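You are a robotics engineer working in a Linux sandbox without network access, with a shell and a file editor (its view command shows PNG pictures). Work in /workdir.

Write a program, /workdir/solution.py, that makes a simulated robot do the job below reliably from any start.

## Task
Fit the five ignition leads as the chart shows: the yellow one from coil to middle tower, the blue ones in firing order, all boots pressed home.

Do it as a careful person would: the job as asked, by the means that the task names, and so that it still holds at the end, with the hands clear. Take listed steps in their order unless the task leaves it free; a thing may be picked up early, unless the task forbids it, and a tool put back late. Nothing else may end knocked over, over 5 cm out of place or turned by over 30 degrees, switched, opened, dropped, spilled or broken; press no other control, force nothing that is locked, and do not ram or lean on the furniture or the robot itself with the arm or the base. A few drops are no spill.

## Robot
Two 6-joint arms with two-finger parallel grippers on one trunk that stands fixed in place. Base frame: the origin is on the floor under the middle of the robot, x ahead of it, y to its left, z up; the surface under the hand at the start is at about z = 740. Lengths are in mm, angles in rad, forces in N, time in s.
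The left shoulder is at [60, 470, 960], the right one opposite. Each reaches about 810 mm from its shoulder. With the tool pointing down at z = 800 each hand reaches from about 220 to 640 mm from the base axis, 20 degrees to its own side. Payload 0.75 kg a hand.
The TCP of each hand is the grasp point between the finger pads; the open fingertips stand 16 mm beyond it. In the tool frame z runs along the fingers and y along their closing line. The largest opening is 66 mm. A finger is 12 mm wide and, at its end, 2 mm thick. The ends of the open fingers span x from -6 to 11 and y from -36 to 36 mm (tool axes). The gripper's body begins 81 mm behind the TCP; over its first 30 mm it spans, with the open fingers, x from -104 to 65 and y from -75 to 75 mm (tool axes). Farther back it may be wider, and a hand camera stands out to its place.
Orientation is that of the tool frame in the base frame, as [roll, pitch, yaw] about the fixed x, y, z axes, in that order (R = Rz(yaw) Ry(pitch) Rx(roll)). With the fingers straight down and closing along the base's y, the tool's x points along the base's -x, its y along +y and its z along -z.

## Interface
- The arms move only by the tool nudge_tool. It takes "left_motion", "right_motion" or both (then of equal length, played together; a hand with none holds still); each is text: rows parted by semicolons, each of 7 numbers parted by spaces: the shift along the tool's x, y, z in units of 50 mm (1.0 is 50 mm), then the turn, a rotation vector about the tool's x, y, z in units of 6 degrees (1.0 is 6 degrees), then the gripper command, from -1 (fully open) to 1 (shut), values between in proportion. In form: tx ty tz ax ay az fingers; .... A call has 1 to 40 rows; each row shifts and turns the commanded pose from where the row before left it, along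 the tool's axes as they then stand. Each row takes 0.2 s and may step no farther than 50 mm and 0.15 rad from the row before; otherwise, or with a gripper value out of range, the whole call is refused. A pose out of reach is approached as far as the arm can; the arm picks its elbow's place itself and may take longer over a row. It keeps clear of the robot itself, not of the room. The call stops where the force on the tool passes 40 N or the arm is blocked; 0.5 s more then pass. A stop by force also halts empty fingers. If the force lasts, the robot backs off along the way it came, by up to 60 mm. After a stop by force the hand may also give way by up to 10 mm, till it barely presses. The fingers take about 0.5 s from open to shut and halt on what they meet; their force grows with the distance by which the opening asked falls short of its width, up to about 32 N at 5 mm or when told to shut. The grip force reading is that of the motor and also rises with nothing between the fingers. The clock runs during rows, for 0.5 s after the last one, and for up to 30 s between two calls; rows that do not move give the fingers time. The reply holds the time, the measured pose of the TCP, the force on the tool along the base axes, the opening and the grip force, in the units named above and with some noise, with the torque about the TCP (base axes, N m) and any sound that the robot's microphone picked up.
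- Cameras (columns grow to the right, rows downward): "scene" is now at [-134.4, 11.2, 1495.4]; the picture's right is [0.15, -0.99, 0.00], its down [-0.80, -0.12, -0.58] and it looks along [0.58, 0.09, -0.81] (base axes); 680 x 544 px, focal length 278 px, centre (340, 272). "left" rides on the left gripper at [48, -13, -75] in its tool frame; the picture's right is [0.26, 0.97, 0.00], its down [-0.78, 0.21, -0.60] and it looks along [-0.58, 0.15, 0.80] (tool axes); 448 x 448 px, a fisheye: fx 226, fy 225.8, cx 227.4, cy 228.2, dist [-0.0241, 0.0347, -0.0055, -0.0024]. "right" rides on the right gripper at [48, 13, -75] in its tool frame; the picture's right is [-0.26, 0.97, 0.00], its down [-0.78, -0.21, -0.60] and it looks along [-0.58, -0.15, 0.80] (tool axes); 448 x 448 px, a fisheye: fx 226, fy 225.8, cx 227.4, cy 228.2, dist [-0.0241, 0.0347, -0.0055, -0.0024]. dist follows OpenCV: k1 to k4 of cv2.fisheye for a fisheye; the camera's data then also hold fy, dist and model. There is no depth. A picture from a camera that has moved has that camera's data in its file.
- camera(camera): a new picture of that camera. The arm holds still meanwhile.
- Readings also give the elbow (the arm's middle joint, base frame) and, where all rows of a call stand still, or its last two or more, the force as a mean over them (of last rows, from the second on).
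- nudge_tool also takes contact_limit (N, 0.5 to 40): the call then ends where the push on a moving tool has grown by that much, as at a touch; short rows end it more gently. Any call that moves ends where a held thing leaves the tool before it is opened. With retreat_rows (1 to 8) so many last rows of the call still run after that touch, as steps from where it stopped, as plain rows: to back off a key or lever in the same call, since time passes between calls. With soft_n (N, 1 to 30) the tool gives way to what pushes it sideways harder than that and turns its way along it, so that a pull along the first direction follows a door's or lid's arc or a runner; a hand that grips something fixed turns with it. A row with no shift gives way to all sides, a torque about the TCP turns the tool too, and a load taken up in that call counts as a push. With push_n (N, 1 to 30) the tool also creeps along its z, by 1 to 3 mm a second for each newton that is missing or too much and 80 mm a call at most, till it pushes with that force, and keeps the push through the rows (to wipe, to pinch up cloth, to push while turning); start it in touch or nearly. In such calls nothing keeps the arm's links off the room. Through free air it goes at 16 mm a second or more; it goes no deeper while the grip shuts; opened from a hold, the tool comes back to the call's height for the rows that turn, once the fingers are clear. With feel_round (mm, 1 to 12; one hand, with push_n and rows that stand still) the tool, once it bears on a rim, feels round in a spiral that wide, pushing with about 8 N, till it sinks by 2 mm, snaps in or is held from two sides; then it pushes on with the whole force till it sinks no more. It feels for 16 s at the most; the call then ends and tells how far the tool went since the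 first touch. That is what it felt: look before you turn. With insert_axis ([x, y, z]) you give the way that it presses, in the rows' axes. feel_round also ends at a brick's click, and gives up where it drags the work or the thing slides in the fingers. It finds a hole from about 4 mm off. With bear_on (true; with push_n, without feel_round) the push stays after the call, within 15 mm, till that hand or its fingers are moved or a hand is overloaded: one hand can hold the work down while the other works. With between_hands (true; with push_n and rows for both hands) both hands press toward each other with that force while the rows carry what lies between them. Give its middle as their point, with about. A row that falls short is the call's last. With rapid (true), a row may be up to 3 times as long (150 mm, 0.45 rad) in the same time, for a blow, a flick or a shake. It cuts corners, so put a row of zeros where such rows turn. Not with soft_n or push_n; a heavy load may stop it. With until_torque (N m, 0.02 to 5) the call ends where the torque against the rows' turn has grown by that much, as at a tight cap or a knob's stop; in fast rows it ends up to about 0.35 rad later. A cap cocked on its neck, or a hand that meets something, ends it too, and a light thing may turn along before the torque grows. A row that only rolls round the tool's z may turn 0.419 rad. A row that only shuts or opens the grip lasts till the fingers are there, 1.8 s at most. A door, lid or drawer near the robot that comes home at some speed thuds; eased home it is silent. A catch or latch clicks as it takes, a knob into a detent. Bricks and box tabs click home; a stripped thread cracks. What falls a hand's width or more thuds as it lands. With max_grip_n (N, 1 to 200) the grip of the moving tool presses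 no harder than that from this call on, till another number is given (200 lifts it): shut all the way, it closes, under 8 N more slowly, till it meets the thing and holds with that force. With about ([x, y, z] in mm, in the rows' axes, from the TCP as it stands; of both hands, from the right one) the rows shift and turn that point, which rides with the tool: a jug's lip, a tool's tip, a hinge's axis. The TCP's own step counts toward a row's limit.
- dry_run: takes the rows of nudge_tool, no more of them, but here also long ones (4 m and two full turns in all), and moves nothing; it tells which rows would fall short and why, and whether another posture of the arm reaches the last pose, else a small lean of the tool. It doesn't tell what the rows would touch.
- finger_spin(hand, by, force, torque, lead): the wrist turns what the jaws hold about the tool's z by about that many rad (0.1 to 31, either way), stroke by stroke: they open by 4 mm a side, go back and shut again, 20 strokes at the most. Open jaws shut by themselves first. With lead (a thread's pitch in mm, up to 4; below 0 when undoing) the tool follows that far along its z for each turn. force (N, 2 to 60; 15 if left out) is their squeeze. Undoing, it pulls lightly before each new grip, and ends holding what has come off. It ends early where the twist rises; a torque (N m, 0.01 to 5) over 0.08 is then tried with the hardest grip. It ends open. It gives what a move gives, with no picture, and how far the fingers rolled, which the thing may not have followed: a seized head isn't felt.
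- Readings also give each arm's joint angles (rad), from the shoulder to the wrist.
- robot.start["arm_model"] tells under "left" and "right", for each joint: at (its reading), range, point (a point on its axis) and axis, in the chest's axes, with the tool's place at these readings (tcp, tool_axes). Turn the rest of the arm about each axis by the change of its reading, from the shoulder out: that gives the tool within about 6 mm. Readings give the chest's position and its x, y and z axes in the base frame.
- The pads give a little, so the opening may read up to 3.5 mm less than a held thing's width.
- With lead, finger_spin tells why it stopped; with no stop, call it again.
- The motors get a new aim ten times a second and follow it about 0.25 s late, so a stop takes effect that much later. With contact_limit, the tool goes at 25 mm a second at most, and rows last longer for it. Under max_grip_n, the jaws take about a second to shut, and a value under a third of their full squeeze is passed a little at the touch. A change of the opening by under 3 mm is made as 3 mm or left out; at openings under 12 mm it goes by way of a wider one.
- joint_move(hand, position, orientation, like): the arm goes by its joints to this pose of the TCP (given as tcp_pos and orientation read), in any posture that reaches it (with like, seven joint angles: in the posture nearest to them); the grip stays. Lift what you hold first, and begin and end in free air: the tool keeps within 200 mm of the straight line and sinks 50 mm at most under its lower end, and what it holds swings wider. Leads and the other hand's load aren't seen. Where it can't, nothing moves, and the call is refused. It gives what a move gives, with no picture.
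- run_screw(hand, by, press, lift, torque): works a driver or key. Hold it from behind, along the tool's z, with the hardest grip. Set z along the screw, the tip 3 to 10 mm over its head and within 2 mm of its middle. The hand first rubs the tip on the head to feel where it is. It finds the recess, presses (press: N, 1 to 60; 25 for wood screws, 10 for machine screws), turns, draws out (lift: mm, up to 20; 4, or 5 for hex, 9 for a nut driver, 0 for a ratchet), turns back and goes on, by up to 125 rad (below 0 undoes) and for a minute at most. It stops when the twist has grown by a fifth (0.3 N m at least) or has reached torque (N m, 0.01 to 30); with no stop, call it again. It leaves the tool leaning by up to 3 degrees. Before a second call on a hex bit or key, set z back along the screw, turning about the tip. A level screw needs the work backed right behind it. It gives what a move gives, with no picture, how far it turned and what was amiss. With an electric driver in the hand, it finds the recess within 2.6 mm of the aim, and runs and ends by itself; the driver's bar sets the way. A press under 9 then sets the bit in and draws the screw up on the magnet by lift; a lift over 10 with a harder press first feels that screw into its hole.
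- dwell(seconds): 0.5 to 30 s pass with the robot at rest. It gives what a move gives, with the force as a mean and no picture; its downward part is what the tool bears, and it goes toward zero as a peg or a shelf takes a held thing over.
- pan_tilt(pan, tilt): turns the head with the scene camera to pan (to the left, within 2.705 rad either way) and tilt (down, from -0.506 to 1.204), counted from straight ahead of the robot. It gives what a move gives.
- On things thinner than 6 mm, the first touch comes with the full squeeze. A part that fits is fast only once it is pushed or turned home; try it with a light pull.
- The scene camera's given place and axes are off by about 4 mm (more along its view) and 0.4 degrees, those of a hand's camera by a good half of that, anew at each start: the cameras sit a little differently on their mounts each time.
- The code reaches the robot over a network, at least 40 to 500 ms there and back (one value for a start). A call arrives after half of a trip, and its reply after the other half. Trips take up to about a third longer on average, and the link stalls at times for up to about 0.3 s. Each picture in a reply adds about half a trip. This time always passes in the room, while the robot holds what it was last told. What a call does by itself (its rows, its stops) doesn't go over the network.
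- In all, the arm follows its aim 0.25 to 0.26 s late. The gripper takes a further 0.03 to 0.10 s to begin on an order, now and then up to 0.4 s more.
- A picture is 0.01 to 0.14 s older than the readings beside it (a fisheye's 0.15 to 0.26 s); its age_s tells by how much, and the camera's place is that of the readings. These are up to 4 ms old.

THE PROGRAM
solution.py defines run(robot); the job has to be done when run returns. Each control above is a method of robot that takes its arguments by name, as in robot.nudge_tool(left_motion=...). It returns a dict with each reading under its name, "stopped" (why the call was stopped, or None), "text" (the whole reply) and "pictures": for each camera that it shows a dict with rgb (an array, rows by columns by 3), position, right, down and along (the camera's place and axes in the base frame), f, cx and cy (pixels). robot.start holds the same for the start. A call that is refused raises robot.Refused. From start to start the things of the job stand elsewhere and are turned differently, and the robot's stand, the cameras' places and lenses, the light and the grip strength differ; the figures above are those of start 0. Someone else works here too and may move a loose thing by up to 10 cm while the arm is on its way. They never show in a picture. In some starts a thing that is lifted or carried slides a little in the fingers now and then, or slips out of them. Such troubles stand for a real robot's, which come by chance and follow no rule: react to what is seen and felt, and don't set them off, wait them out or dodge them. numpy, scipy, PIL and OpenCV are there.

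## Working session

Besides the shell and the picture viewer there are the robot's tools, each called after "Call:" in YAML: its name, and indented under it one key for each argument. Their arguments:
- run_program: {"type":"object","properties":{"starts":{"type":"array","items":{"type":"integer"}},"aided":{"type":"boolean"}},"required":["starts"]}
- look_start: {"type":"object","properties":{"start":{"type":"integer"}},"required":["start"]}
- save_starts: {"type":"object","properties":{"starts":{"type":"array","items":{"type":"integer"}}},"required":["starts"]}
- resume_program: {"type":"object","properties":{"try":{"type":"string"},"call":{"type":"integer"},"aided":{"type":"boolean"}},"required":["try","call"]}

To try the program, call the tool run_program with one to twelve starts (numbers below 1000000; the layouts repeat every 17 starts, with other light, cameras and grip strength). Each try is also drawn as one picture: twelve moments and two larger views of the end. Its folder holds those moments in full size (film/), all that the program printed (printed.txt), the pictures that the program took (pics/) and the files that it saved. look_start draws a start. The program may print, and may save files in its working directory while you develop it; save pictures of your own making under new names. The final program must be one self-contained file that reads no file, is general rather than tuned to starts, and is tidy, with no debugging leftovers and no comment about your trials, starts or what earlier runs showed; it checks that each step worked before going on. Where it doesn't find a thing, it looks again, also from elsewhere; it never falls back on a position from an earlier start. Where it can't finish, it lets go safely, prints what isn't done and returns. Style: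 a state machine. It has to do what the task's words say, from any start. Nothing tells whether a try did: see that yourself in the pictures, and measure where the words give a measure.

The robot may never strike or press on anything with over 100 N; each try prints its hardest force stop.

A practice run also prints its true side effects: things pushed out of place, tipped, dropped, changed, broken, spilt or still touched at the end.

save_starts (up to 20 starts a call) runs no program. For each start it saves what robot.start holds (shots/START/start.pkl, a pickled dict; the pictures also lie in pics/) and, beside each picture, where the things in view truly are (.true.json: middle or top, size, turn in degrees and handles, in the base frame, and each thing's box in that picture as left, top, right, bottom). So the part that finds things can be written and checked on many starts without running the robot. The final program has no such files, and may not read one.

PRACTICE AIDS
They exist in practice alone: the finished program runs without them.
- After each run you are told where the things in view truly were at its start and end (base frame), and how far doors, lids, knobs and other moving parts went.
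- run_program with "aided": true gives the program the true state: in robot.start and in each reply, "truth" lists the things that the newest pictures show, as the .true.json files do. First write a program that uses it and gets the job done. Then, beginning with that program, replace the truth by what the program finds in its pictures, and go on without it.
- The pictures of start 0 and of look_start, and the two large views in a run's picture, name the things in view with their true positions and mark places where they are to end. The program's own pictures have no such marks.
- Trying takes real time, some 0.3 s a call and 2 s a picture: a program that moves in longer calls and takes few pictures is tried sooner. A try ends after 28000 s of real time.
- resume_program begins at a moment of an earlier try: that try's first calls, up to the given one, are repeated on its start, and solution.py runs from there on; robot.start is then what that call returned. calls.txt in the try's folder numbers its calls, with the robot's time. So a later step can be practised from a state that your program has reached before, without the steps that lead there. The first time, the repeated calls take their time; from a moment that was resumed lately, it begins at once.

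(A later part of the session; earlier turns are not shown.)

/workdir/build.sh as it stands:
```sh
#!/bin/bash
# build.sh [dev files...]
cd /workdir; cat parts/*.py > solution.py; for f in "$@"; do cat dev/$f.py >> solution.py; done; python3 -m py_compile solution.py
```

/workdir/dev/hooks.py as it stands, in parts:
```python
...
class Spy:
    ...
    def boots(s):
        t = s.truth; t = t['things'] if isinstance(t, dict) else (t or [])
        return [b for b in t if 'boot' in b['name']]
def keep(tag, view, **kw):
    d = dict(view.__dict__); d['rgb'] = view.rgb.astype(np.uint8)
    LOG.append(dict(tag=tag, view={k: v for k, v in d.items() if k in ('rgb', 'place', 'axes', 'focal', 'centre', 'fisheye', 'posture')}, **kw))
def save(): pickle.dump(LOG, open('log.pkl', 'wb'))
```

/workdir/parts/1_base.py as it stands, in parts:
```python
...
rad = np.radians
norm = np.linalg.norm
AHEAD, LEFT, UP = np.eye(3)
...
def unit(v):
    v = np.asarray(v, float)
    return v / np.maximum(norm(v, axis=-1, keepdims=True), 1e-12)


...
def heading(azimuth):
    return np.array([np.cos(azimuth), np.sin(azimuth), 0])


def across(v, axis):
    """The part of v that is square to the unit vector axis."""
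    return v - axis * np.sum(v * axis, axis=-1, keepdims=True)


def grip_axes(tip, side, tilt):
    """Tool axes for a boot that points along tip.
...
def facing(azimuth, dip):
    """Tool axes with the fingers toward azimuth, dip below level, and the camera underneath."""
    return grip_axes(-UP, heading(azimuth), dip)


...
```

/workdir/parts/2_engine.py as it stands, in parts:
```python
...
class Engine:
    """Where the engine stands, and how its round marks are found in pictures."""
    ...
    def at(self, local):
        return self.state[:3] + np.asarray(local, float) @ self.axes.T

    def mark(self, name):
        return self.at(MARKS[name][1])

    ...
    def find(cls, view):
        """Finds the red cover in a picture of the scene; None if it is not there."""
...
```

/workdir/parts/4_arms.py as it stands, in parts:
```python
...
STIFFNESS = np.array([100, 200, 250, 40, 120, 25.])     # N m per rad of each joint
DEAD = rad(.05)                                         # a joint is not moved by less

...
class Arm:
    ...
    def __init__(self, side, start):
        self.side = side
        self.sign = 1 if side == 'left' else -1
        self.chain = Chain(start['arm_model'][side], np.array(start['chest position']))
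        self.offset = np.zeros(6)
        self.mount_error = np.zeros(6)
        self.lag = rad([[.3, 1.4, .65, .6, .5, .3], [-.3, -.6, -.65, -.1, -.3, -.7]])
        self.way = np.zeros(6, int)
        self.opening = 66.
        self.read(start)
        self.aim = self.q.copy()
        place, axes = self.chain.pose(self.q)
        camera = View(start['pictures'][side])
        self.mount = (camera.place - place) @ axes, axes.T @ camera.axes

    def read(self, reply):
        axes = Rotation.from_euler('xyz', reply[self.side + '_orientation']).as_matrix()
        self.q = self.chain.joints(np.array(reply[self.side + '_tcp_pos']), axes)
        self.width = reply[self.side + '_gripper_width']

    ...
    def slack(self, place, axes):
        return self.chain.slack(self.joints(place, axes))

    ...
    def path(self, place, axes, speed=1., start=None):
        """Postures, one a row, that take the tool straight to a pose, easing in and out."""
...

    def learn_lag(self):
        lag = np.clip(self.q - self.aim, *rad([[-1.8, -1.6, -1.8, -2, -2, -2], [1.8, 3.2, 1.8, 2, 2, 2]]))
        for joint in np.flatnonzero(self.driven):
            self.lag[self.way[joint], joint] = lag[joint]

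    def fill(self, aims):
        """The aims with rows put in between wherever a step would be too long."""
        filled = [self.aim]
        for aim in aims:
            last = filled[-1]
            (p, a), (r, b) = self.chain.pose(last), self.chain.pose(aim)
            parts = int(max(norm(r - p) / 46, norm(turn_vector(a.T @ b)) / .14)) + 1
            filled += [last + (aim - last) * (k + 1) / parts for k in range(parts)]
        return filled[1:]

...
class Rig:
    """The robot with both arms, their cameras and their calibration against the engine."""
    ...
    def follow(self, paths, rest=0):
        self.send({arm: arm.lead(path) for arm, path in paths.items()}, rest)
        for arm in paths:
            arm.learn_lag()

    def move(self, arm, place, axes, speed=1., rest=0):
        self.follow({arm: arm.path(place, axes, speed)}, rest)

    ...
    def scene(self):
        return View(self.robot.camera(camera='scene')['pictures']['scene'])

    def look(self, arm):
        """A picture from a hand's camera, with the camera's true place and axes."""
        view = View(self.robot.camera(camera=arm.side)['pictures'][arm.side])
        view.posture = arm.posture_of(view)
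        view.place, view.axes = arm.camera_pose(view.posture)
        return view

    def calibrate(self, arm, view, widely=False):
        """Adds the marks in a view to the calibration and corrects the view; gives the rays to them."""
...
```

View /workdir/view/a.png

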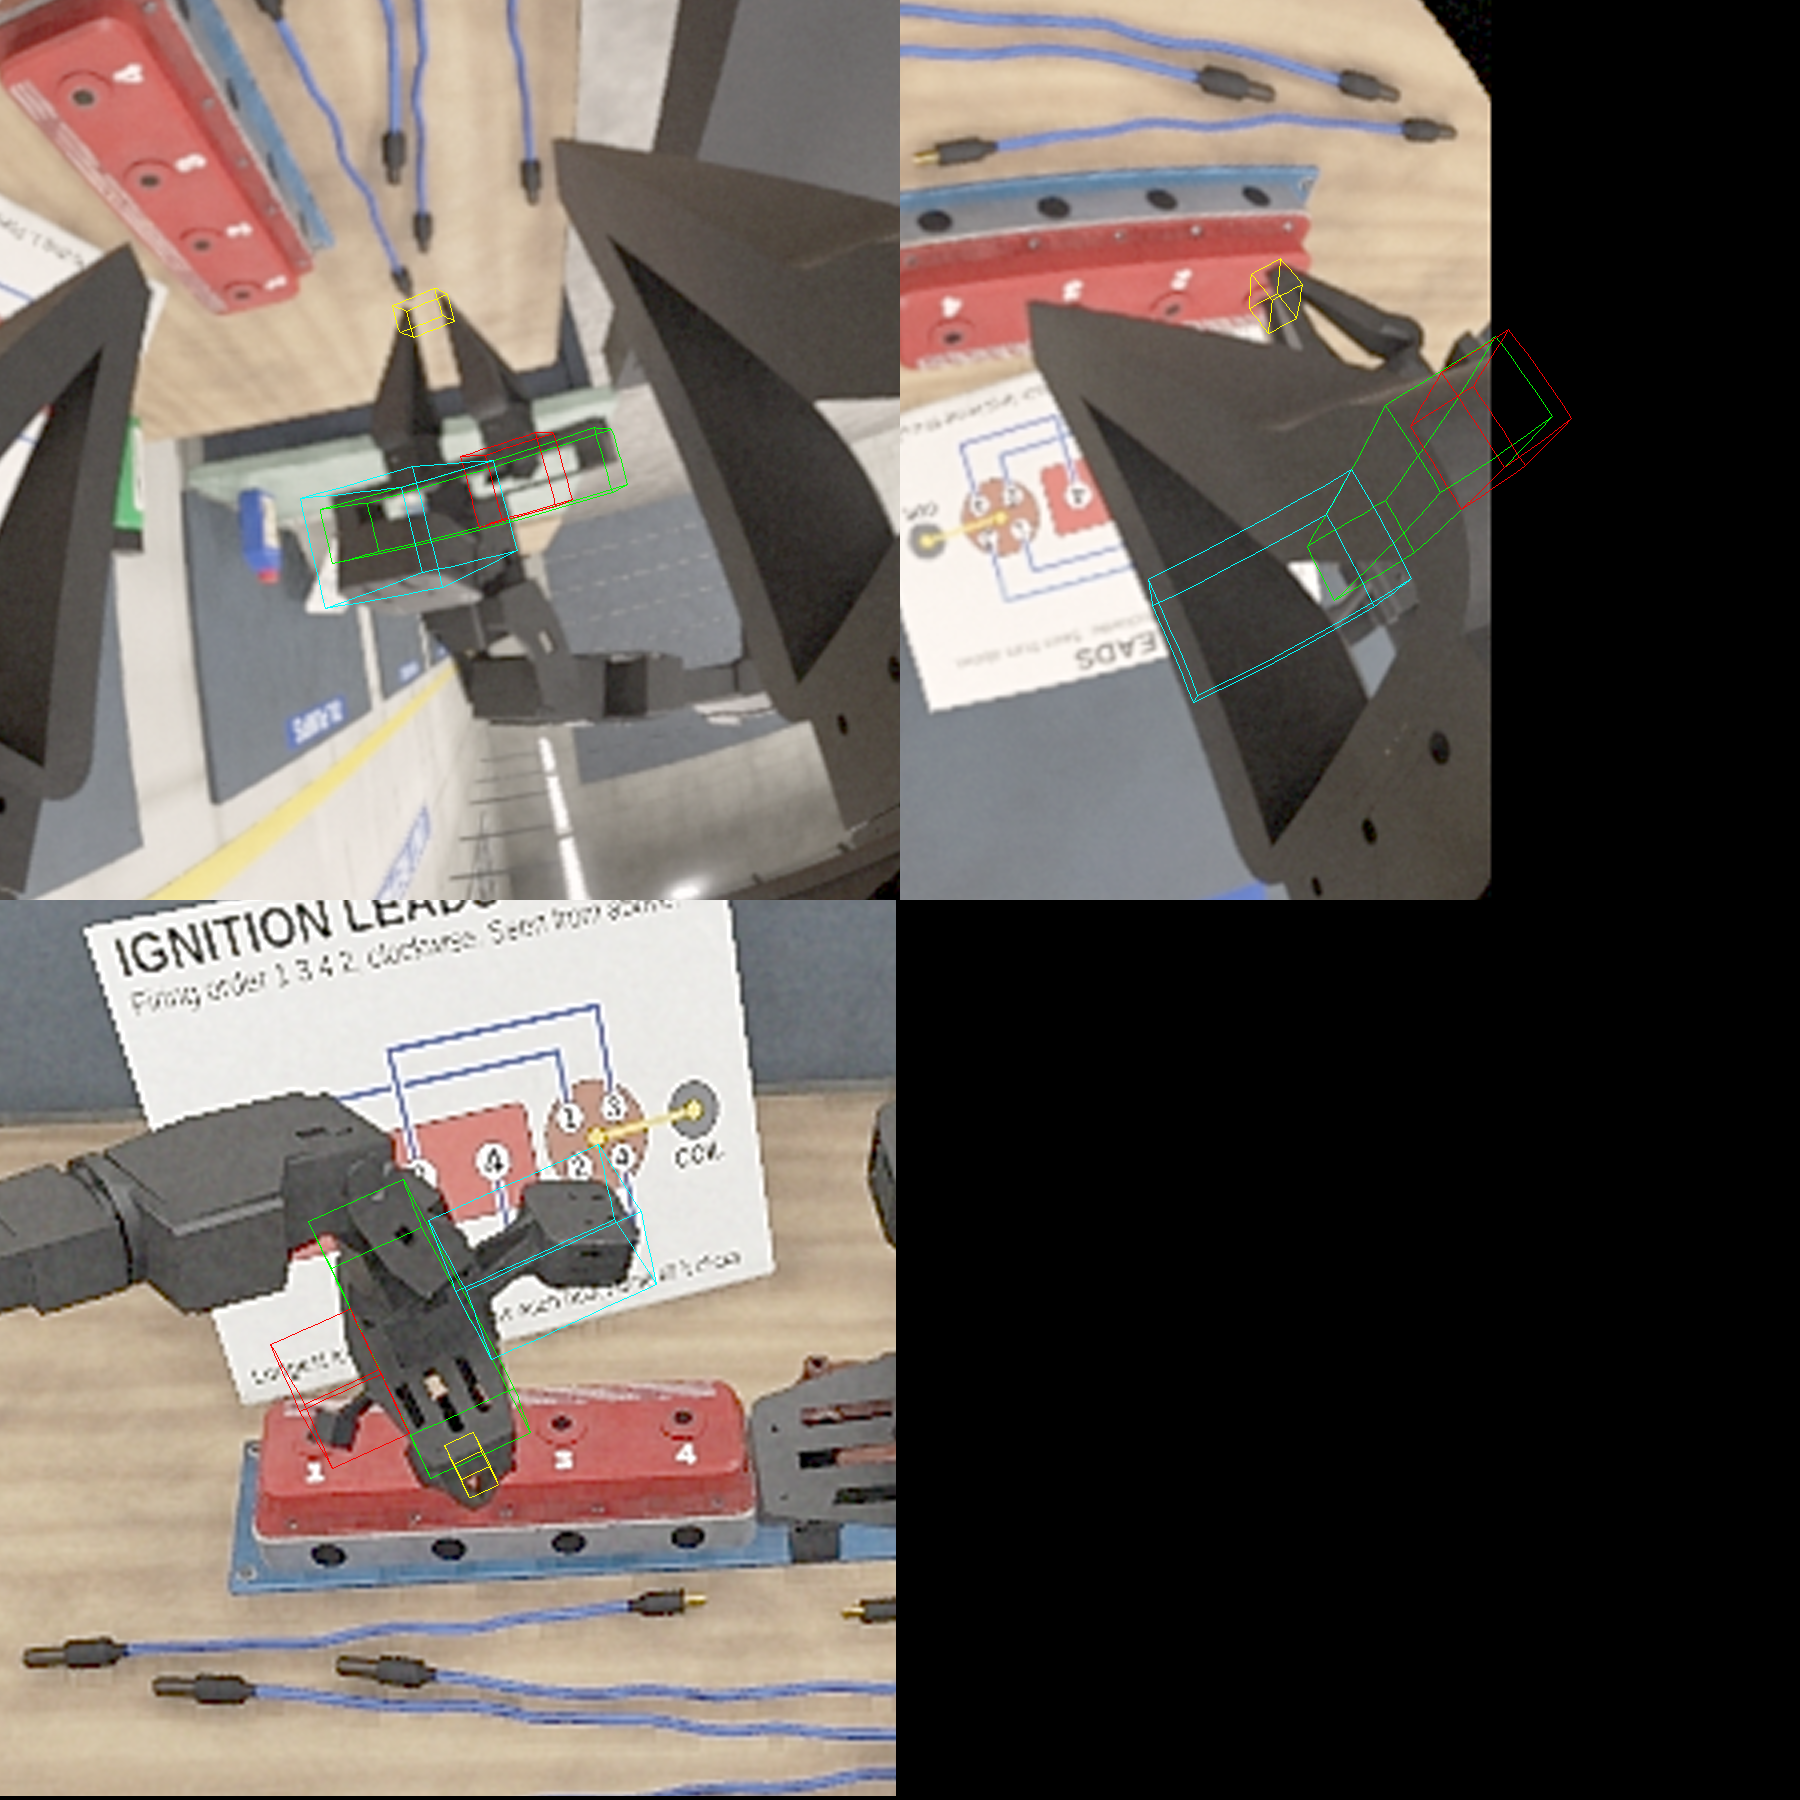

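```bash
cd /workdir; python3 - <<'E'
s=open('parts/4_arms.py').read()
s=s.replace("self.lag = rad([[.3, 1.4, .65, .6, .5, .3], [-.3, -.6, -.65, -.1, -.3, -.7]])","self.lag = rad([[.12, 1.5, .4, .45, .2, -.1], [-.18, -.55, -.45, .2, -.1, -.25]])")
a=s.index("    def learn_lag"); b=s.index("    def fill")
s=s[:a]+'''    def learn_lag(self):
        """Draws the lags toward what the last free move showed."""
        used = self.way, range(6)
        surprise = np.clip(self.q - self.aim - self.lag[used], -rad(1), rad(1)) * self.driven
        self.lag[used] += .55 * surprise
        self.lag[1 - self.way, range(6)] += SHARED_LAG * surprise
        self.lag = np.clip(self.lag, -rad(2), rad(3.2))

'''+s[b:]
s=s.replace("DEAD = rad(.05) ","SHARED_LAG = np.array([.4, 0, .3, .5, .4, .5])          # how much one way's lag tells of the other's\nDEAD = rad(.07) ")
open('parts/4_arms.py','w').write(s)
E
cat > dev/surv.py <<'E'
def survey(rig):
    E=rig.engine
    for arm,views in ((rig.left,[((-120,270,1000),-10,80),((-55,330,905),-5,60),((-30,225,895),-15,42),((-20,430,910),-75,65),((-190,230,890),-15,58)]),
                      (rig.right,[((-95,50,980),20,80),((-45,0,920),5,62),((-25,0,895),-8,42),((-50,-150,930),70,70),((-190,20,890),5,58)])):
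        out=[]
        for i,(p,az,dip) in enumerate(views):
            p=E.at(p); R=facing(rad(az),rad(dip))
            while arm.slack(p,R)<.1: p=p+10*unit(across(arm.chain.shoulder-p,UP))
            rig.move(arm,p,R,rest=1); v=rig.look(arm); rays=rig.calibrate(arm,v,widely=i<2)
            err=[norm(unit(E.mark(n)-v.place)@v.axes-r)*226 for n,r in rays.items()]
            out.append('%d/%.1f'%(len(rays),max(err+[0]))); keep('cal',v,arm=arm.side,E=E.state.copy())
        print(arm.side,out,E.state[:3],np.degrees(E.state[3]).round(2),np.degrees(arm.offset),arm.mount_error[:3])
        rig.move(arm,np.array([300,380*arm.sign,1050.]),facing(0,rad(90)))
E
cat > dev/x3.py <<'E'
def run(robot):
    robot=Spy(robot); rig=Rig(robot)
    rig.follow({a:a.path(np.array([300,380*a.sign,1050.]),facing(0,rad(90))) for a in rig.arms})
    v=rig.scene(); rig.engine=E=Engine.find(v); seen=E.state.copy(); B=robot.boots(); tr=robot.truth
    survey(rig); keep('scene',v,truth=tr,seen=seen,E=E.state.copy())
    for arm in rig.arms:
        own=sorted([b for b in B if (b['name'][0]=='p')==(arm.sign>0)],key=lambda b:-b['centre'][0])
        own=[b for b in own if arm.sign*b['centre'][1]>90]
        for b in (own[0],own[-1]):
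            c=np.array(b['centre']); d=heading(rad(b['yaw'])+np.pi/2); d*=np.sign(d[1])*arm.sign
            for tilt in (32,20,10,0):
                R=grip_axes(d,-UP,rad(tilt))
                if min(arm.slack(c+h*UP,R) for h in (20,110))>.1: break
            else: continue
            for h in (135,95):
                rig.move(arm,c+h*UP,R,rest=1); keep('boot',rig.look(arm),b=b,all=robot.boots(),E=E.state.copy(),tilt=tilt,arm=arm.side)
            rig.move(arm,c+170*UP,R)
        rig.move(arm,np.array([300,380*arm.sign,1050.]),facing(0,rad(90)))
    save()
E
./build.sh hooks surv x3
```

```text
(no output)
```

Call:
run_program:
  starts: [0,1,2,3,4,5,6,7,8]
  aided: true

```text
start 0: the program ran to its end; ended at 106 s after 46 calls; force stops 0; side effects: none; picture: runs/013_start0/film.png
truly, at the start (base frame, mm): blue plug lead middle [287.0, -14.0, 744.0]; plug boot middle [293.0, 267.0, 749.0], turned 179.0 degrees; tower boot middle [282.0, -288.0, 748.0], turned 179.0 degrees; blue plug lead middle [318.0, 146.0, 744.0]; plug boot middle [335.0, 387.0, 749.0], turned 176.0 degrees; tower boot middle [301.0, -87.0, 748.0], turned 176.0 degrees; blue plug lead middle [407.0, -122.0, 744.0]; plug boot middle [356.0, 113.0, 749.0], turned -174.0 degrees; tower boot middle [468.0, -348.0, 748.0], turned -166.0 degrees; blue plug lead middle [377.0, 132.0, 748.0]; plug boot middle [380.0, 327.0, 749.0], turned -178.0 degrees; tower boot middle [345.0, -53.0, 749.0], turned -7.0 degrees; yellow coil lead middle [357.0, -244.0, 745.0]; tower boot middle [365.0, -100.0, 748.0], turned 178.0 degrees; tower boot middle [343.0, -387.0, 748.0], turned 173.0 degrees
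truly, at the end (base frame, mm): blue plug lead middle [287.0, -14.0, 744.0]; plug boot middle [293.0, 267.0, 749.0], turned 179.0 degrees; tower boot middle [282.0, -288.0, 748.0], turned 179.0 degrees; blue plug lead middle [318.0, 146.0, 744.0]; plug boot middle [335.0, 387.0, 749.0], turned 176.0 degrees; tower boot middle [301.0, -87.0, 748.0], turned 176.0 degrees; blue plug lead middle [407.0, -122.0, 744.0]; plug boot middle [356.0, 113.0, 749.0], turned -174.0 degrees; tower boot middle [468.0, -348.0, 748.0], turned -166.0 degrees; blue plug lead middle [377.0, 132.0, 748.0]; plug boot middle [380.0, 327.0, 749.0], turned -178.0 degrees; tower boot middle [345.0, -53.0, 749.0], turned -7.0 degrees; yellow coil lead middle [357.0, -244.0, 745.0]; tower boot middle [365.0, -100.0, 748.0], turned 178.0 degrees; tower boot middle [343.0, -387.0, 748.0], turned 173.0 degrees
left ['12/0.1', '10/0.5', '6/0.4', '2/1.0', '9/0.3'] [ 528.29 -125.78   -0.06] 0.5 [ 0.01  0.    0.26 -1.02 -0.48 -0.53] [-0.41  0.43  0.08]
right ['12/0.4', '10/0.9', '4/0.2', '5/0.3', '6/0.3'] [ 526.62 -127.58   -0.15] 0.35 [ 0.   -0.15  0.1   0.93 -1.06  1.59] [ 0.26  1.3  -1.46]

start 1: the program ran to its end; ended at 101 s after 46 calls; force stops 0; side effects: none; picture: runs/013_start1/film.png
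truly, at the start (base frame, mm): blue plug lead middle [283.0, -73.0, 744.0]; plug boot middle [274.0, 208.0, 749.0], turned -178.0 degrees; tower boot middle [292.0, -347.0, 748.0], turned -178.0 degrees; blue plug lead middle [342.0, 12.0, 744.0]; plug boot middle [376.0, 251.0, 749.0], turned 173.0 degrees; tower boot middle [308.0, -220.0, 748.0], turned 172.0 degrees; blue plug lead middle [358.0, -104.0, 744.0]; plug boot middle [383.0, 136.0, 749.0], turned 169.0 degrees; tower boot middle [351.0, -337.0, 748.0], turned 178.0 degrees; blue plug lead middle [418.0, 141.0, 745.0]; plug boot middle [409.0, 337.0, 749.0], turned -177.0 degrees; tower boot middle [426.0, -47.0, 748.0], turned -177.0 degrees; yellow coil lead middle [412.0, -332.0, 745.0]; tower boot middle [411.0, -188.0, 748.0], turned -180.0 degrees; tower boot middle [413.0, -476.0, 748.0], turned -180.0 degrees
truly, at the end (base frame, mm): blue plug lead middle [283.0, -73.0, 744.0]; plug boot middle [274.0, 208.0, 749.0], turned -178.0 degrees; tower boot middle [292.0, -347.0, 748.0], turned -178.0 degrees; blue plug lead middle [342.0, 12.0, 744.0]; plug boot middle [376.0, 251.0, 749.0], turned 173.0 degrees; tower boot middle [308.0, -220.0, 748.0], turned 172.0 degrees; blue plug lead middle [358.0, -104.0, 744.0]; plug boot middle [383.0, 136.0, 749.0], turned 169.0 degrees; tower boot middle [351.0, -337.0, 748.0], turned 178.0 degrees; blue plug lead middle [418.0, 141.0, 745.0]; plug boot middle [409.0, 337.0, 749.0], turned -177.0 degrees; tower boot middle [426.0, -47.0, 748.0], turned -177.0 degrees; yellow coil lead middle [412.0, -332.0, 745.0]; tower boot middle [411.0, -188.0, 748.0], turned -180.0 degrees; tower boot middle [413.0, -476.0, 748.0], turned -180.0 degrees
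left ['11/0.6', '11/0.5', '6/0.2', '5/0.9', '10/0.5'] [ 527.42 -178.57   -0.54] 0.11 [ 0.   -0.1  -0.   -0.29 -0.49 -2.2 ] [ 0.97  0.53 -1.83]
right ['13/0.4', '10/0.5', '7/0.5', '7/0.4', '6/0.6'] [ 527.15 -177.21   -1.26] 0.06 [-1.32 -0.28  0.3   4.36 -1.03 -1.95] [-0.46 -0.12 -0.02]

start 2: the program ran to its end; ended at 113 s after 46 calls; force stops 0; side effects: none; picture: runs/013_start2/film.png
truly, at the start (base frame, mm): blue plug lead middle [310.0, -32.0, 747.0]; plug boot middle [371.0, 242.0, 750.0], turned 145.0 degrees; tower boot middle [277.0, -303.0, 748.0], turned 175.0 degrees; blue plug lead middle [322.0, 136.0, 744.0]; plug boot middle [332.0, 375.0, 749.0], turned 169.0 degrees; tower boot middle [331.0, -98.0, 748.0], turned 180.0 degrees; blue plug lead middle [350.0, -96.0, 744.0]; plug boot middle [356.0, 145.0, 749.0], turned 176.0 degrees; tower boot middle [344.0, -330.0, 748.0], turned 179.0 degrees; blue plug lead middle [396.0, 201.0, 745.0]; plug boot middle [398.0, 397.0, 749.0], turned 179.0 degrees; tower boot middle [394.0, 12.0, 748.0], turned 179.0 degrees; yellow coil lead middle [411.0, -206.0, 745.0]; tower boot middle [400.0, -62.0, 748.0], turned -176.0 degrees; tower boot middle [421.0, -350.0, 748.0], turned -176.0 degrees
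truly, at the end (base frame, mm): blue plug lead middle [310.0, -32.0, 747.0]; plug boot middle [371.0, 242.0, 750.0], turned 145.0 degrees; tower boot middle [277.0, -303.0, 748.0], turned 175.0 degrees; blue plug lead middle [322.0, 136.0, 744.0]; plug boot middle [332.0, 375.0, 749.0], turned 169.0 degrees; tower boot middle [331.0, -98.0, 748.0], turned 180.0 degrees; blue plug lead middle [350.0, -96.0, 744.0]; plug boot middle [356.0, 145.0, 749.0], turned 176.0 degrees; tower boot middle [344.0, -330.0, 748.0], turned 179.0 degrees; blue plug lead middle [396.0, 201.0, 745.0]; plug boot middle [398.0, 397.0, 749.0], turned 179.0 degrees; tower boot middle [394.0, 12.0, 748.0], turned 179.0 degrees; yellow coil lead middle [411.0, -206.0, 745.0]; tower boot middle [400.0, -62.0, 748.0], turned -176.0 degrees; tower boot middle [421.0, -350.0, 748.0], turned -176.0 degrees
left ['11/0.5', '10/0.5', '6/0.2', '5/1.0', '10/0.4'] [ 523.12 -134.07   -0.08] -0.44 [-0.   -0.2  -0.1   1.55 -0.73 -1.03] [ 2.86 -0.53 -0.76]
right ['12/0.3', '10/0.2', '6/0.4', '6/0.2', '6/0.6'] [ 529.81 -128.64   -0.14] 0.19 [-0.25 -0.16 -0.2   1.01 -1.11 -2.74] [ 2.29 -0.4  -2.09]

start 3: the program ran to its end; ended at 103 s after 46 calls; force stops 0; side effects: none; picture: runs/013_start3/film.png
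truly, at the start (base frame, mm): blue plug lead middle [352.0, -140.0, 744.0]; plug boot middle [340.0, 140.0, 749.0], turned -177.0 degrees; tower boot middle [366.0, -414.0, 748.0], turned -176.0 degrees; blue plug lead middle [367.0, 92.0, 744.0]; plug boot middle [369.0, 333.0, 749.0], turned 180.0 degrees; tower boot middle [365.0, -142.0, 748.0], turned 180.0 degrees; blue plug lead middle [424.0, -84.0, 745.0]; plug boot middle [431.0, 155.0, 749.0], turned 171.0 degrees; tower boot middle [472.0, -310.0, 749.0], turned -165.0 degrees; blue plug lead middle [484.0, 129.0, 745.0]; plug boot middle [509.0, 323.0, 749.0], turned 173.0 degrees; tower boot middle [461.0, -59.0, 748.0], turned 173.0 degrees; yellow coil lead middle [466.0, -336.0, 745.0]; tower boot middle [446.0, -193.0, 748.0], turned -171.0 degrees; tower boot middle [486.0, -478.0, 748.0], turned -172.0 degrees
truly, at the end (base frame, mm): blue plug lead middle [352.0, -140.0, 744.0]; plug boot middle [340.0, 140.0, 749.0], turned -177.0 degrees; tower boot middle [366.0, -414.0, 748.0], turned -176.0 degrees; blue plug lead middle [367.0, 92.0, 744.0]; plug boot middle [369.0, 333.0, 749.0], turned 180.0 degrees; tower boot middle [365.0, -142.0, 748.0], turned 180.0 degrees; blue plug lead middle [424.0, -84.0, 745.0]; plug boot middle [431.0, 155.0, 749.0], turned 171.0 degrees; tower boot middle [472.0, -310.0, 749.0], turned -165.0 degrees; blue plug lead middle [484.0, 129.0, 745.0]; plug boot middle [509.0, 323.0, 749.0], turned 173.0 degrees; tower boot middle [461.0, -59.0, 748.0], turned 173.0 degrees; yellow coil lead middle [466.0, -336.0, 745.0]; tower boot middle [446.0, -193.0, 748.0], turned -171.0 degrees; tower boot middle [486.0, -478.0, 748.0], turned -172.0 degrees
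left ['11/0.4', '10/0.6', '6/0.2', '4/1.0', '8/0.4'] [ 566.32 -177.74   -0.18] 0.17 [ 0.01 -0.07  0.04 -0.3   2.77 -0.15] [0.62 1.33 0.33]
right ['13/0.4', '10/0.4', '6/0.3', '8/0.3', '5/0.3'] [ 569.35 -175.97   -0.46] 0.44 [ 1.41  0.04 -0.22 -2.27  1.23  1.77] [-1.96 -0.25 -0.06]

start 4: the program ran to its end; ended at 100 s after 46 calls; force stops 0; side effects: none; picture: runs/013_start4/film.png
truly, at the start (base frame, mm): blue plug lead middle [308.0, 26.0, 744.0]; plug boot middle [293.0, 306.0, 749.0], turned -177.0 degrees; tower boot middle [323.0, -248.0, 748.0], turned -177.0 degrees; blue plug lead middle [314.0, 236.0, 744.0]; plug boot middle [294.0, 477.0, 749.0], turned -175.0 degrees; tower boot middle [333.0, 3.0, 748.0], turned -175.0 degrees; blue plug lead middle [367.0, 89.0, 744.0]; plug boot middle [384.0, 329.0, 749.0], turned 176.0 degrees; tower boot middle [350.0, -144.0, 748.0], turned 176.0 degrees; blue plug lead middle [411.0, 297.0, 745.0]; plug boot middle [429.0, 492.0, 749.0], turned 175.0 degrees; tower boot middle [394.0, 109.0, 748.0], turned 175.0 degrees; yellow coil lead middle [439.0, -171.0, 745.0]; tower boot middle [422.0, -28.0, 748.0], turned -173.0 degrees; tower boot middle [457.0, -314.0, 748.0], turned -173.0 degrees
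truly, at the end (base frame, mm): blue plug lead middle [308.0, 26.0, 744.0]; plug boot middle [293.0, 306.0, 749.0], turned -177.0 degrees; tower boot middle [323.0, -248.0, 748.0], turned -177.0 degrees; blue plug lead middle [314.0, 236.0, 744.0]; plug boot middle [294.0, 477.0, 749.0], turned -175.0 degrees; tower boot middle [333.0, 3.0, 748.0], turned -175.0 degrees; blue plug lead middle [367.0, 89.0, 744.0]; plug boot middle [384.0, 329.0, 749.0], turned 176.0 degrees; tower boot middle [350.0, -144.0, 748.0], turned 176.0 degrees; blue plug lead middle [411.0, 297.0, 745.0]; plug boot middle [429.0, 492.0, 749.0], turned 175.0 degrees; tower boot middle [394.0, 109.0, 748.0], turned 175.0 degrees; yellow coil lead middle [439.0, -171.0, 745.0]; tower boot middle [422.0, -28.0, 748.0], turned -173.0 degrees; tower boot middle [457.0, -314.0, 748.0], turned -173.0 degrees
left ['10/0.3', '10/0.6', '6/0.2', '5/1.3', '9/0.5'] [537.94 -23.71  -0.41] 0.62 [-0.   -0.26  0.24 -1.32 -2.58  2.92] [ 2.89 -0.92 -3.24]
right ['12/0.4', '9/0.3', '7/0.8', '5/0.6', '5/0.8'] [532.81 -26.54  -1.49] 0.02 [-0.62 -0.07 -0.04  2.91 -2.56  4.07] [ 1.67 -1.87 -1.74]

start 5: the program ran to its end; ended at 111 s after 46 calls; force stops 0; side effects: none; picture: runs/013_start5/film.png
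truly, at the start (base frame, mm): blue plug lead middle [299.0, -135.0, 744.0]; plug boot middle [286.0, 145.0, 749.0], turned -176.0 degrees; tower boot middle [326.0, -408.0, 748.0], turned -171.0 degrees; blue plug lead middle [362.0, -21.0, 744.0]; plug boot middle [382.0, 219.0, 751.0], turned 176.0 degrees; tower boot middle [350.0, -255.0, 748.0], turned 178.0 degrees; blue plug lead middle [384.0, -124.0, 746.0]; plug boot middle [429.0, 111.0, 750.0], turned 153.0 degrees; tower boot middle [364.0, -357.0, 748.0], turned 176.0 degrees; blue plug lead middle [399.0, 185.0, 745.0]; plug boot middle [378.0, 380.0, 749.0], turned -174.0 degrees; tower boot middle [417.0, -3.0, 748.0], turned -174.0 degrees; yellow coil lead middle [412.0, -284.0, 745.0]; tower boot middle [395.0, -141.0, 748.0], turned -174.0 degrees; tower boot middle [432.0, -426.0, 748.0], turned -172.0 degrees
truly, at the end (base frame, mm): blue plug lead middle [299.0, -135.0, 744.0]; plug boot middle [286.0, 145.0, 749.0], turned -176.0 degrees; tower boot middle [326.0, -408.0, 748.0], turned -171.0 degrees; blue plug lead middle [362.0, -21.0, 744.0]; plug boot middle [382.0, 219.0, 751.0], turned 176.0 degrees; tower boot middle [350.0, -255.0, 748.0], turned 178.0 degrees; blue plug lead middle [384.0, -124.0, 746.0]; plug boot middle [429.0, 111.0, 750.0], turned 153.0 degrees; tower boot middle [364.0, -357.0, 748.0], turned 176.0 degrees; blue plug lead middle [399.0, 185.0, 745.0]; plug boot middle [378.0, 380.0, 749.0], turned -174.0 degrees; tower boot middle [417.0, -3.0, 748.0], turned -174.0 degrees; yellow coil lead middle [412.0, -284.0, 745.0]; tower boot middle [395.0, -141.0, 748.0], turned -174.0 degrees; tower boot middle [432.0, -426.0, 748.0], turned -172.0 degrees
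left ['11/0.6', '9/0.6', '6/0.2', '5/1.0', '9/0.4'] [ 534.75 -166.84   -0.01] 1.16 [ 0.    0.23 -0.32 -3.68  1.02  1.34] [-1.34  1.67  0.9 ]
right ['14/0.5', '10/0.3', '6/0.3', '7/0.3', '6/0.7'] [ 524.72 -175.02   -0.31] 0.27 [ 1.15  0.13 -0.02 -1.51 -0.6   0.95] [-1.77  1.48 -1.3 ]

start 6: the program ran to its end; ended at 103 s after 46 calls; force stops 0; side effects: none; picture: runs/013_start6/film.png
truly, at the start (base frame, mm): blue plug lead middle [331.0, -86.0, 744.0]; plug boot middle [314.0, 194.0, 749.0], turned -177.0 degrees; tower boot middle [348.0, -360.0, 748.0], turned -177.0 degrees; blue plug lead middle [388.0, 82.0, 744.0]; plug boot middle [395.0, 323.0, 749.0], turned 178.0 degrees; tower boot middle [381.0, -152.0, 748.0], turned 178.0 degrees; blue plug lead middle [405.0, -193.0, 744.0]; plug boot middle [416.0, 48.0, 749.0], turned 177.0 degrees; tower boot middle [394.0, -427.0, 748.0], turned 177.0 degrees; blue plug lead middle [471.0, 107.0, 745.0]; plug boot middle [479.0, 303.0, 749.0], turned 178.0 degrees; tower boot middle [463.0, -82.0, 748.0], turned 178.0 degrees; yellow coil lead middle [486.0, -345.0, 745.0]; tower boot middle [460.0, -204.0, 748.0], turned -169.0 degrees; tower boot middle [512.0, -487.0, 748.0], turned -170.0 degrees
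truly, at the end (base frame, mm): blue plug lead middle [331.0, -86.0, 744.0]; plug boot middle [314.0, 194.0, 749.0], turned -177.0 degrees; tower boot middle [348.0, -360.0, 748.0], turned -177.0 degrees; blue plug lead middle [388.0, 82.0, 744.0]; plug boot middle [395.0, 323.0, 749.0], turned 178.0 degrees; tower boot middle [381.0, -152.0, 748.0], turned 178.0 degrees; blue plug lead middle [405.0, -193.0, 744.0]; plug boot middle [416.0, 48.0, 749.0], turned 177.0 degrees; tower boot middle [394.0, -427.0, 748.0], turned 177.0 degrees; blue plug lead middle [471.0, 107.0, 745.0]; plug boot middle [479.0, 303.0, 749.0], turned 178.0 degrees; tower boot middle [463.0, -82.0, 748.0], turned 178.0 degrees; yellow coil lead middle [486.0, -345.0, 745.0]; tower boot middle [460.0, -204.0, 748.0], turned -169.0 degrees; tower boot middle [512.0, -487.0, 748.0], turned -170.0 degrees
left ['11/0.3', '11/0.4', '6/0.2', '4/1.0', '9/0.7'] [ 572.41 -229.46   -0.1 ] -0.19 [-0.   -0.48  0.33  0.24  0.03 -1.3 ] [ 2.07  0.22 -0.5 ]
right ['13/0.6', '10/0.7', '6/0.3', '7/0.3', '6/0.4'] [ 568.44 -233.5    -0.23] -0.49 [-0.21 -0.14  0.18 -0.55  2.33 -1.84] [-3.02  0.23 -0.03]

start 7: the program ran to its end; ended at 106 s after 46 calls; force stops 0; side effects: none; picture: runs/013_start7/film.png
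truly, at the start (base frame, mm): blue plug lead middle [288.0, -205.0, 744.0]; plug boot middle [283.0, 76.0, 749.0], turned -179.0 degrees; tower boot middle [295.0, -479.0, 748.0], turned -179.0 degrees; blue plug lead middle [290.0, -5.0, 747.0]; plug boot middle [286.0, 233.0, 749.0], turned -173.0 degrees; tower boot middle [235.0, -229.0, 748.0], turned 153.0 degrees; blue plug lead middle [353.0, -164.0, 744.0]; plug boot middle [356.0, 77.0, 749.0], turned 179.0 degrees; tower boot middle [347.0, -397.0, 748.0], turned 176.0 degrees; blue plug lead middle [439.0, 80.0, 745.0]; plug boot middle [462.0, 275.0, 749.0], turned 173.0 degrees; tower boot middle [417.0, -108.0, 748.0], turned 173.0 degrees; yellow coil lead middle [402.0, -377.0, 745.0]; tower boot middle [392.0, -233.0, 748.0], turned -176.0 degrees; tower boot middle [412.0, -520.0, 748.0], turned -176.0 degrees; wiring chart middle [747.0, -96.0, 873.0], turned -98.0 degrees
truly, at the end (base frame, mm): blue plug lead middle [288.0, -205.0, 744.0]; plug boot middle [283.0, 76.0, 749.0], turned -179.0 degrees; tower boot middle [295.0, -479.0, 748.0], turned -179.0 degrees; blue plug lead middle [290.0, -5.0, 747.0]; plug boot middle [286.0, 233.0, 749.0], turned -173.0 degrees; tower boot middle [235.0, -229.0, 748.0], turned 153.0 degrees; blue plug lead middle [353.0, -164.0, 744.0]; plug boot middle [356.0, 77.0, 749.0], turned 179.0 degrees; tower boot middle [347.0, -397.0, 748.0], turned 176.0 degrees; blue plug lead middle [439.0, 80.0, 745.0]; plug boot middle [462.0, 275.0, 749.0], turned 173.0 degrees; tower boot middle [417.0, -108.0, 748.0], turned 173.0 degrees; yellow coil lead middle [402.0, -377.0, 745.0]; tower boot middle [392.0, -233.0, 748.0], turned -176.0 degrees; tower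 boot middle [412.0, -520.0, 748.0], turned -176.0 degrees
left ['10/0.5', '9/0.5', '6/0.2', '5/1.1', '10/0.4'] [ 519.39 -233.64    0.06] -0.32 [ 0.   -0.19 -0.08  1.46  0.38  1.03] [-0.12  0.35  0.88]
right ['10/0.6', '9/0.3', '4/0.7', '5/0.4', '6/0.5'] [ 515.81 -234.6    -0.63] -0.64 [-1.69 -0.39  0.35  2.86  3.17 -1.06] [ 1.8   1.64 -1.17]

start 8: the program ran to its end; ended at 102 s after 46 calls; force stops 0; side effects: none; picture: runs/013_start8/film.png
truly, at the start (base frame, mm): blue plug lead middle [290.0, 1.0, 744.0]; plug boot middle [265.0, 281.0, 749.0], turned -175.0 degrees; tower boot middle [314.0, -272.0, 748.0], turned -175.0 degrees; blue plug lead middle [336.0, 133.0, 744.0]; plug boot middle [356.0, 373.0, 749.0], turned 175.0 degrees; tower boot middle [330.0, -101.0, 748.0], turned -178.0 degrees; blue plug lead middle [371.0, -34.0, 744.0]; plug boot middle [368.0, 207.0, 749.0], turned -180.0 degrees; tower boot middle [379.0, -267.0, 748.0], turned -177.0 degrees; blue plug lead middle [437.0, 188.0, 745.0]; plug boot middle [464.0, 382.0, 749.0], turned 172.0 degrees; tower boot middle [411.0, 0.0, 748.0], turned 172.0 degrees; yellow coil lead middle [412.0, -284.0, 745.0]; tower boot middle [400.0, -140.0, 748.0], turned -175.0 degrees; tower boot middle [424.0, -427.0, 748.0], turned -175.0 degrees
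truly, at the end (base frame, mm): blue plug lead middle [290.0, 1.0, 744.0]; plug boot middle [265.0, 281.0, 749.0], turned -175.0 degrees; tower boot middle [314.0, -272.0, 748.0], turned -175.0 degrees; blue plug lead middle [336.0, 133.0, 744.0]; plug boot middle [356.0, 373.0, 749.0], turned 175.0 degrees; tower boot middle [330.0, -101.0, 748.0], turned -178.0 degrees; blue plug lead middle [371.0, -34.0, 744.0]; plug boot middle [368.0, 207.0, 749.0], turned -180.0 degrees; tower boot middle [379.0, -267.0, 748.0], turned -177.0 degrees; blue plug lead middle [437.0, 188.0, 745.0]; plug boot middle [464.0, 382.0, 749.0], turned 172.0 degrees; tower boot middle [411.0, 0.0, 748.0], turned 172.0 degrees; yellow coil lead middle [412.0, -284.0, 745.0]; tower boot middle [400.0, -140.0, 748.0], turned -175.0 degrees; tower boot middle [424.0, -427.0, 748.0], turned -175.0 degrees
left ['11/0.7', '9/0.4', '6/0.4', '5/0.9', '11/0.7'] [ 522.31 -177.63    0.65] 0.05 [-0.01 -0.22 -0.27 -0.25  1.51 -0.11] [-0.05  0.81  2.  ]
right ['13/0.8', '10/0.4', '4/0.3', '6/0.5', '6/0.7'] [ 524.71 -176.76    0.23] 0.26 [ 1.62  0.04  0.01 -3.18 -0.69  1.71] [-3.52  0.45  0.77]
```

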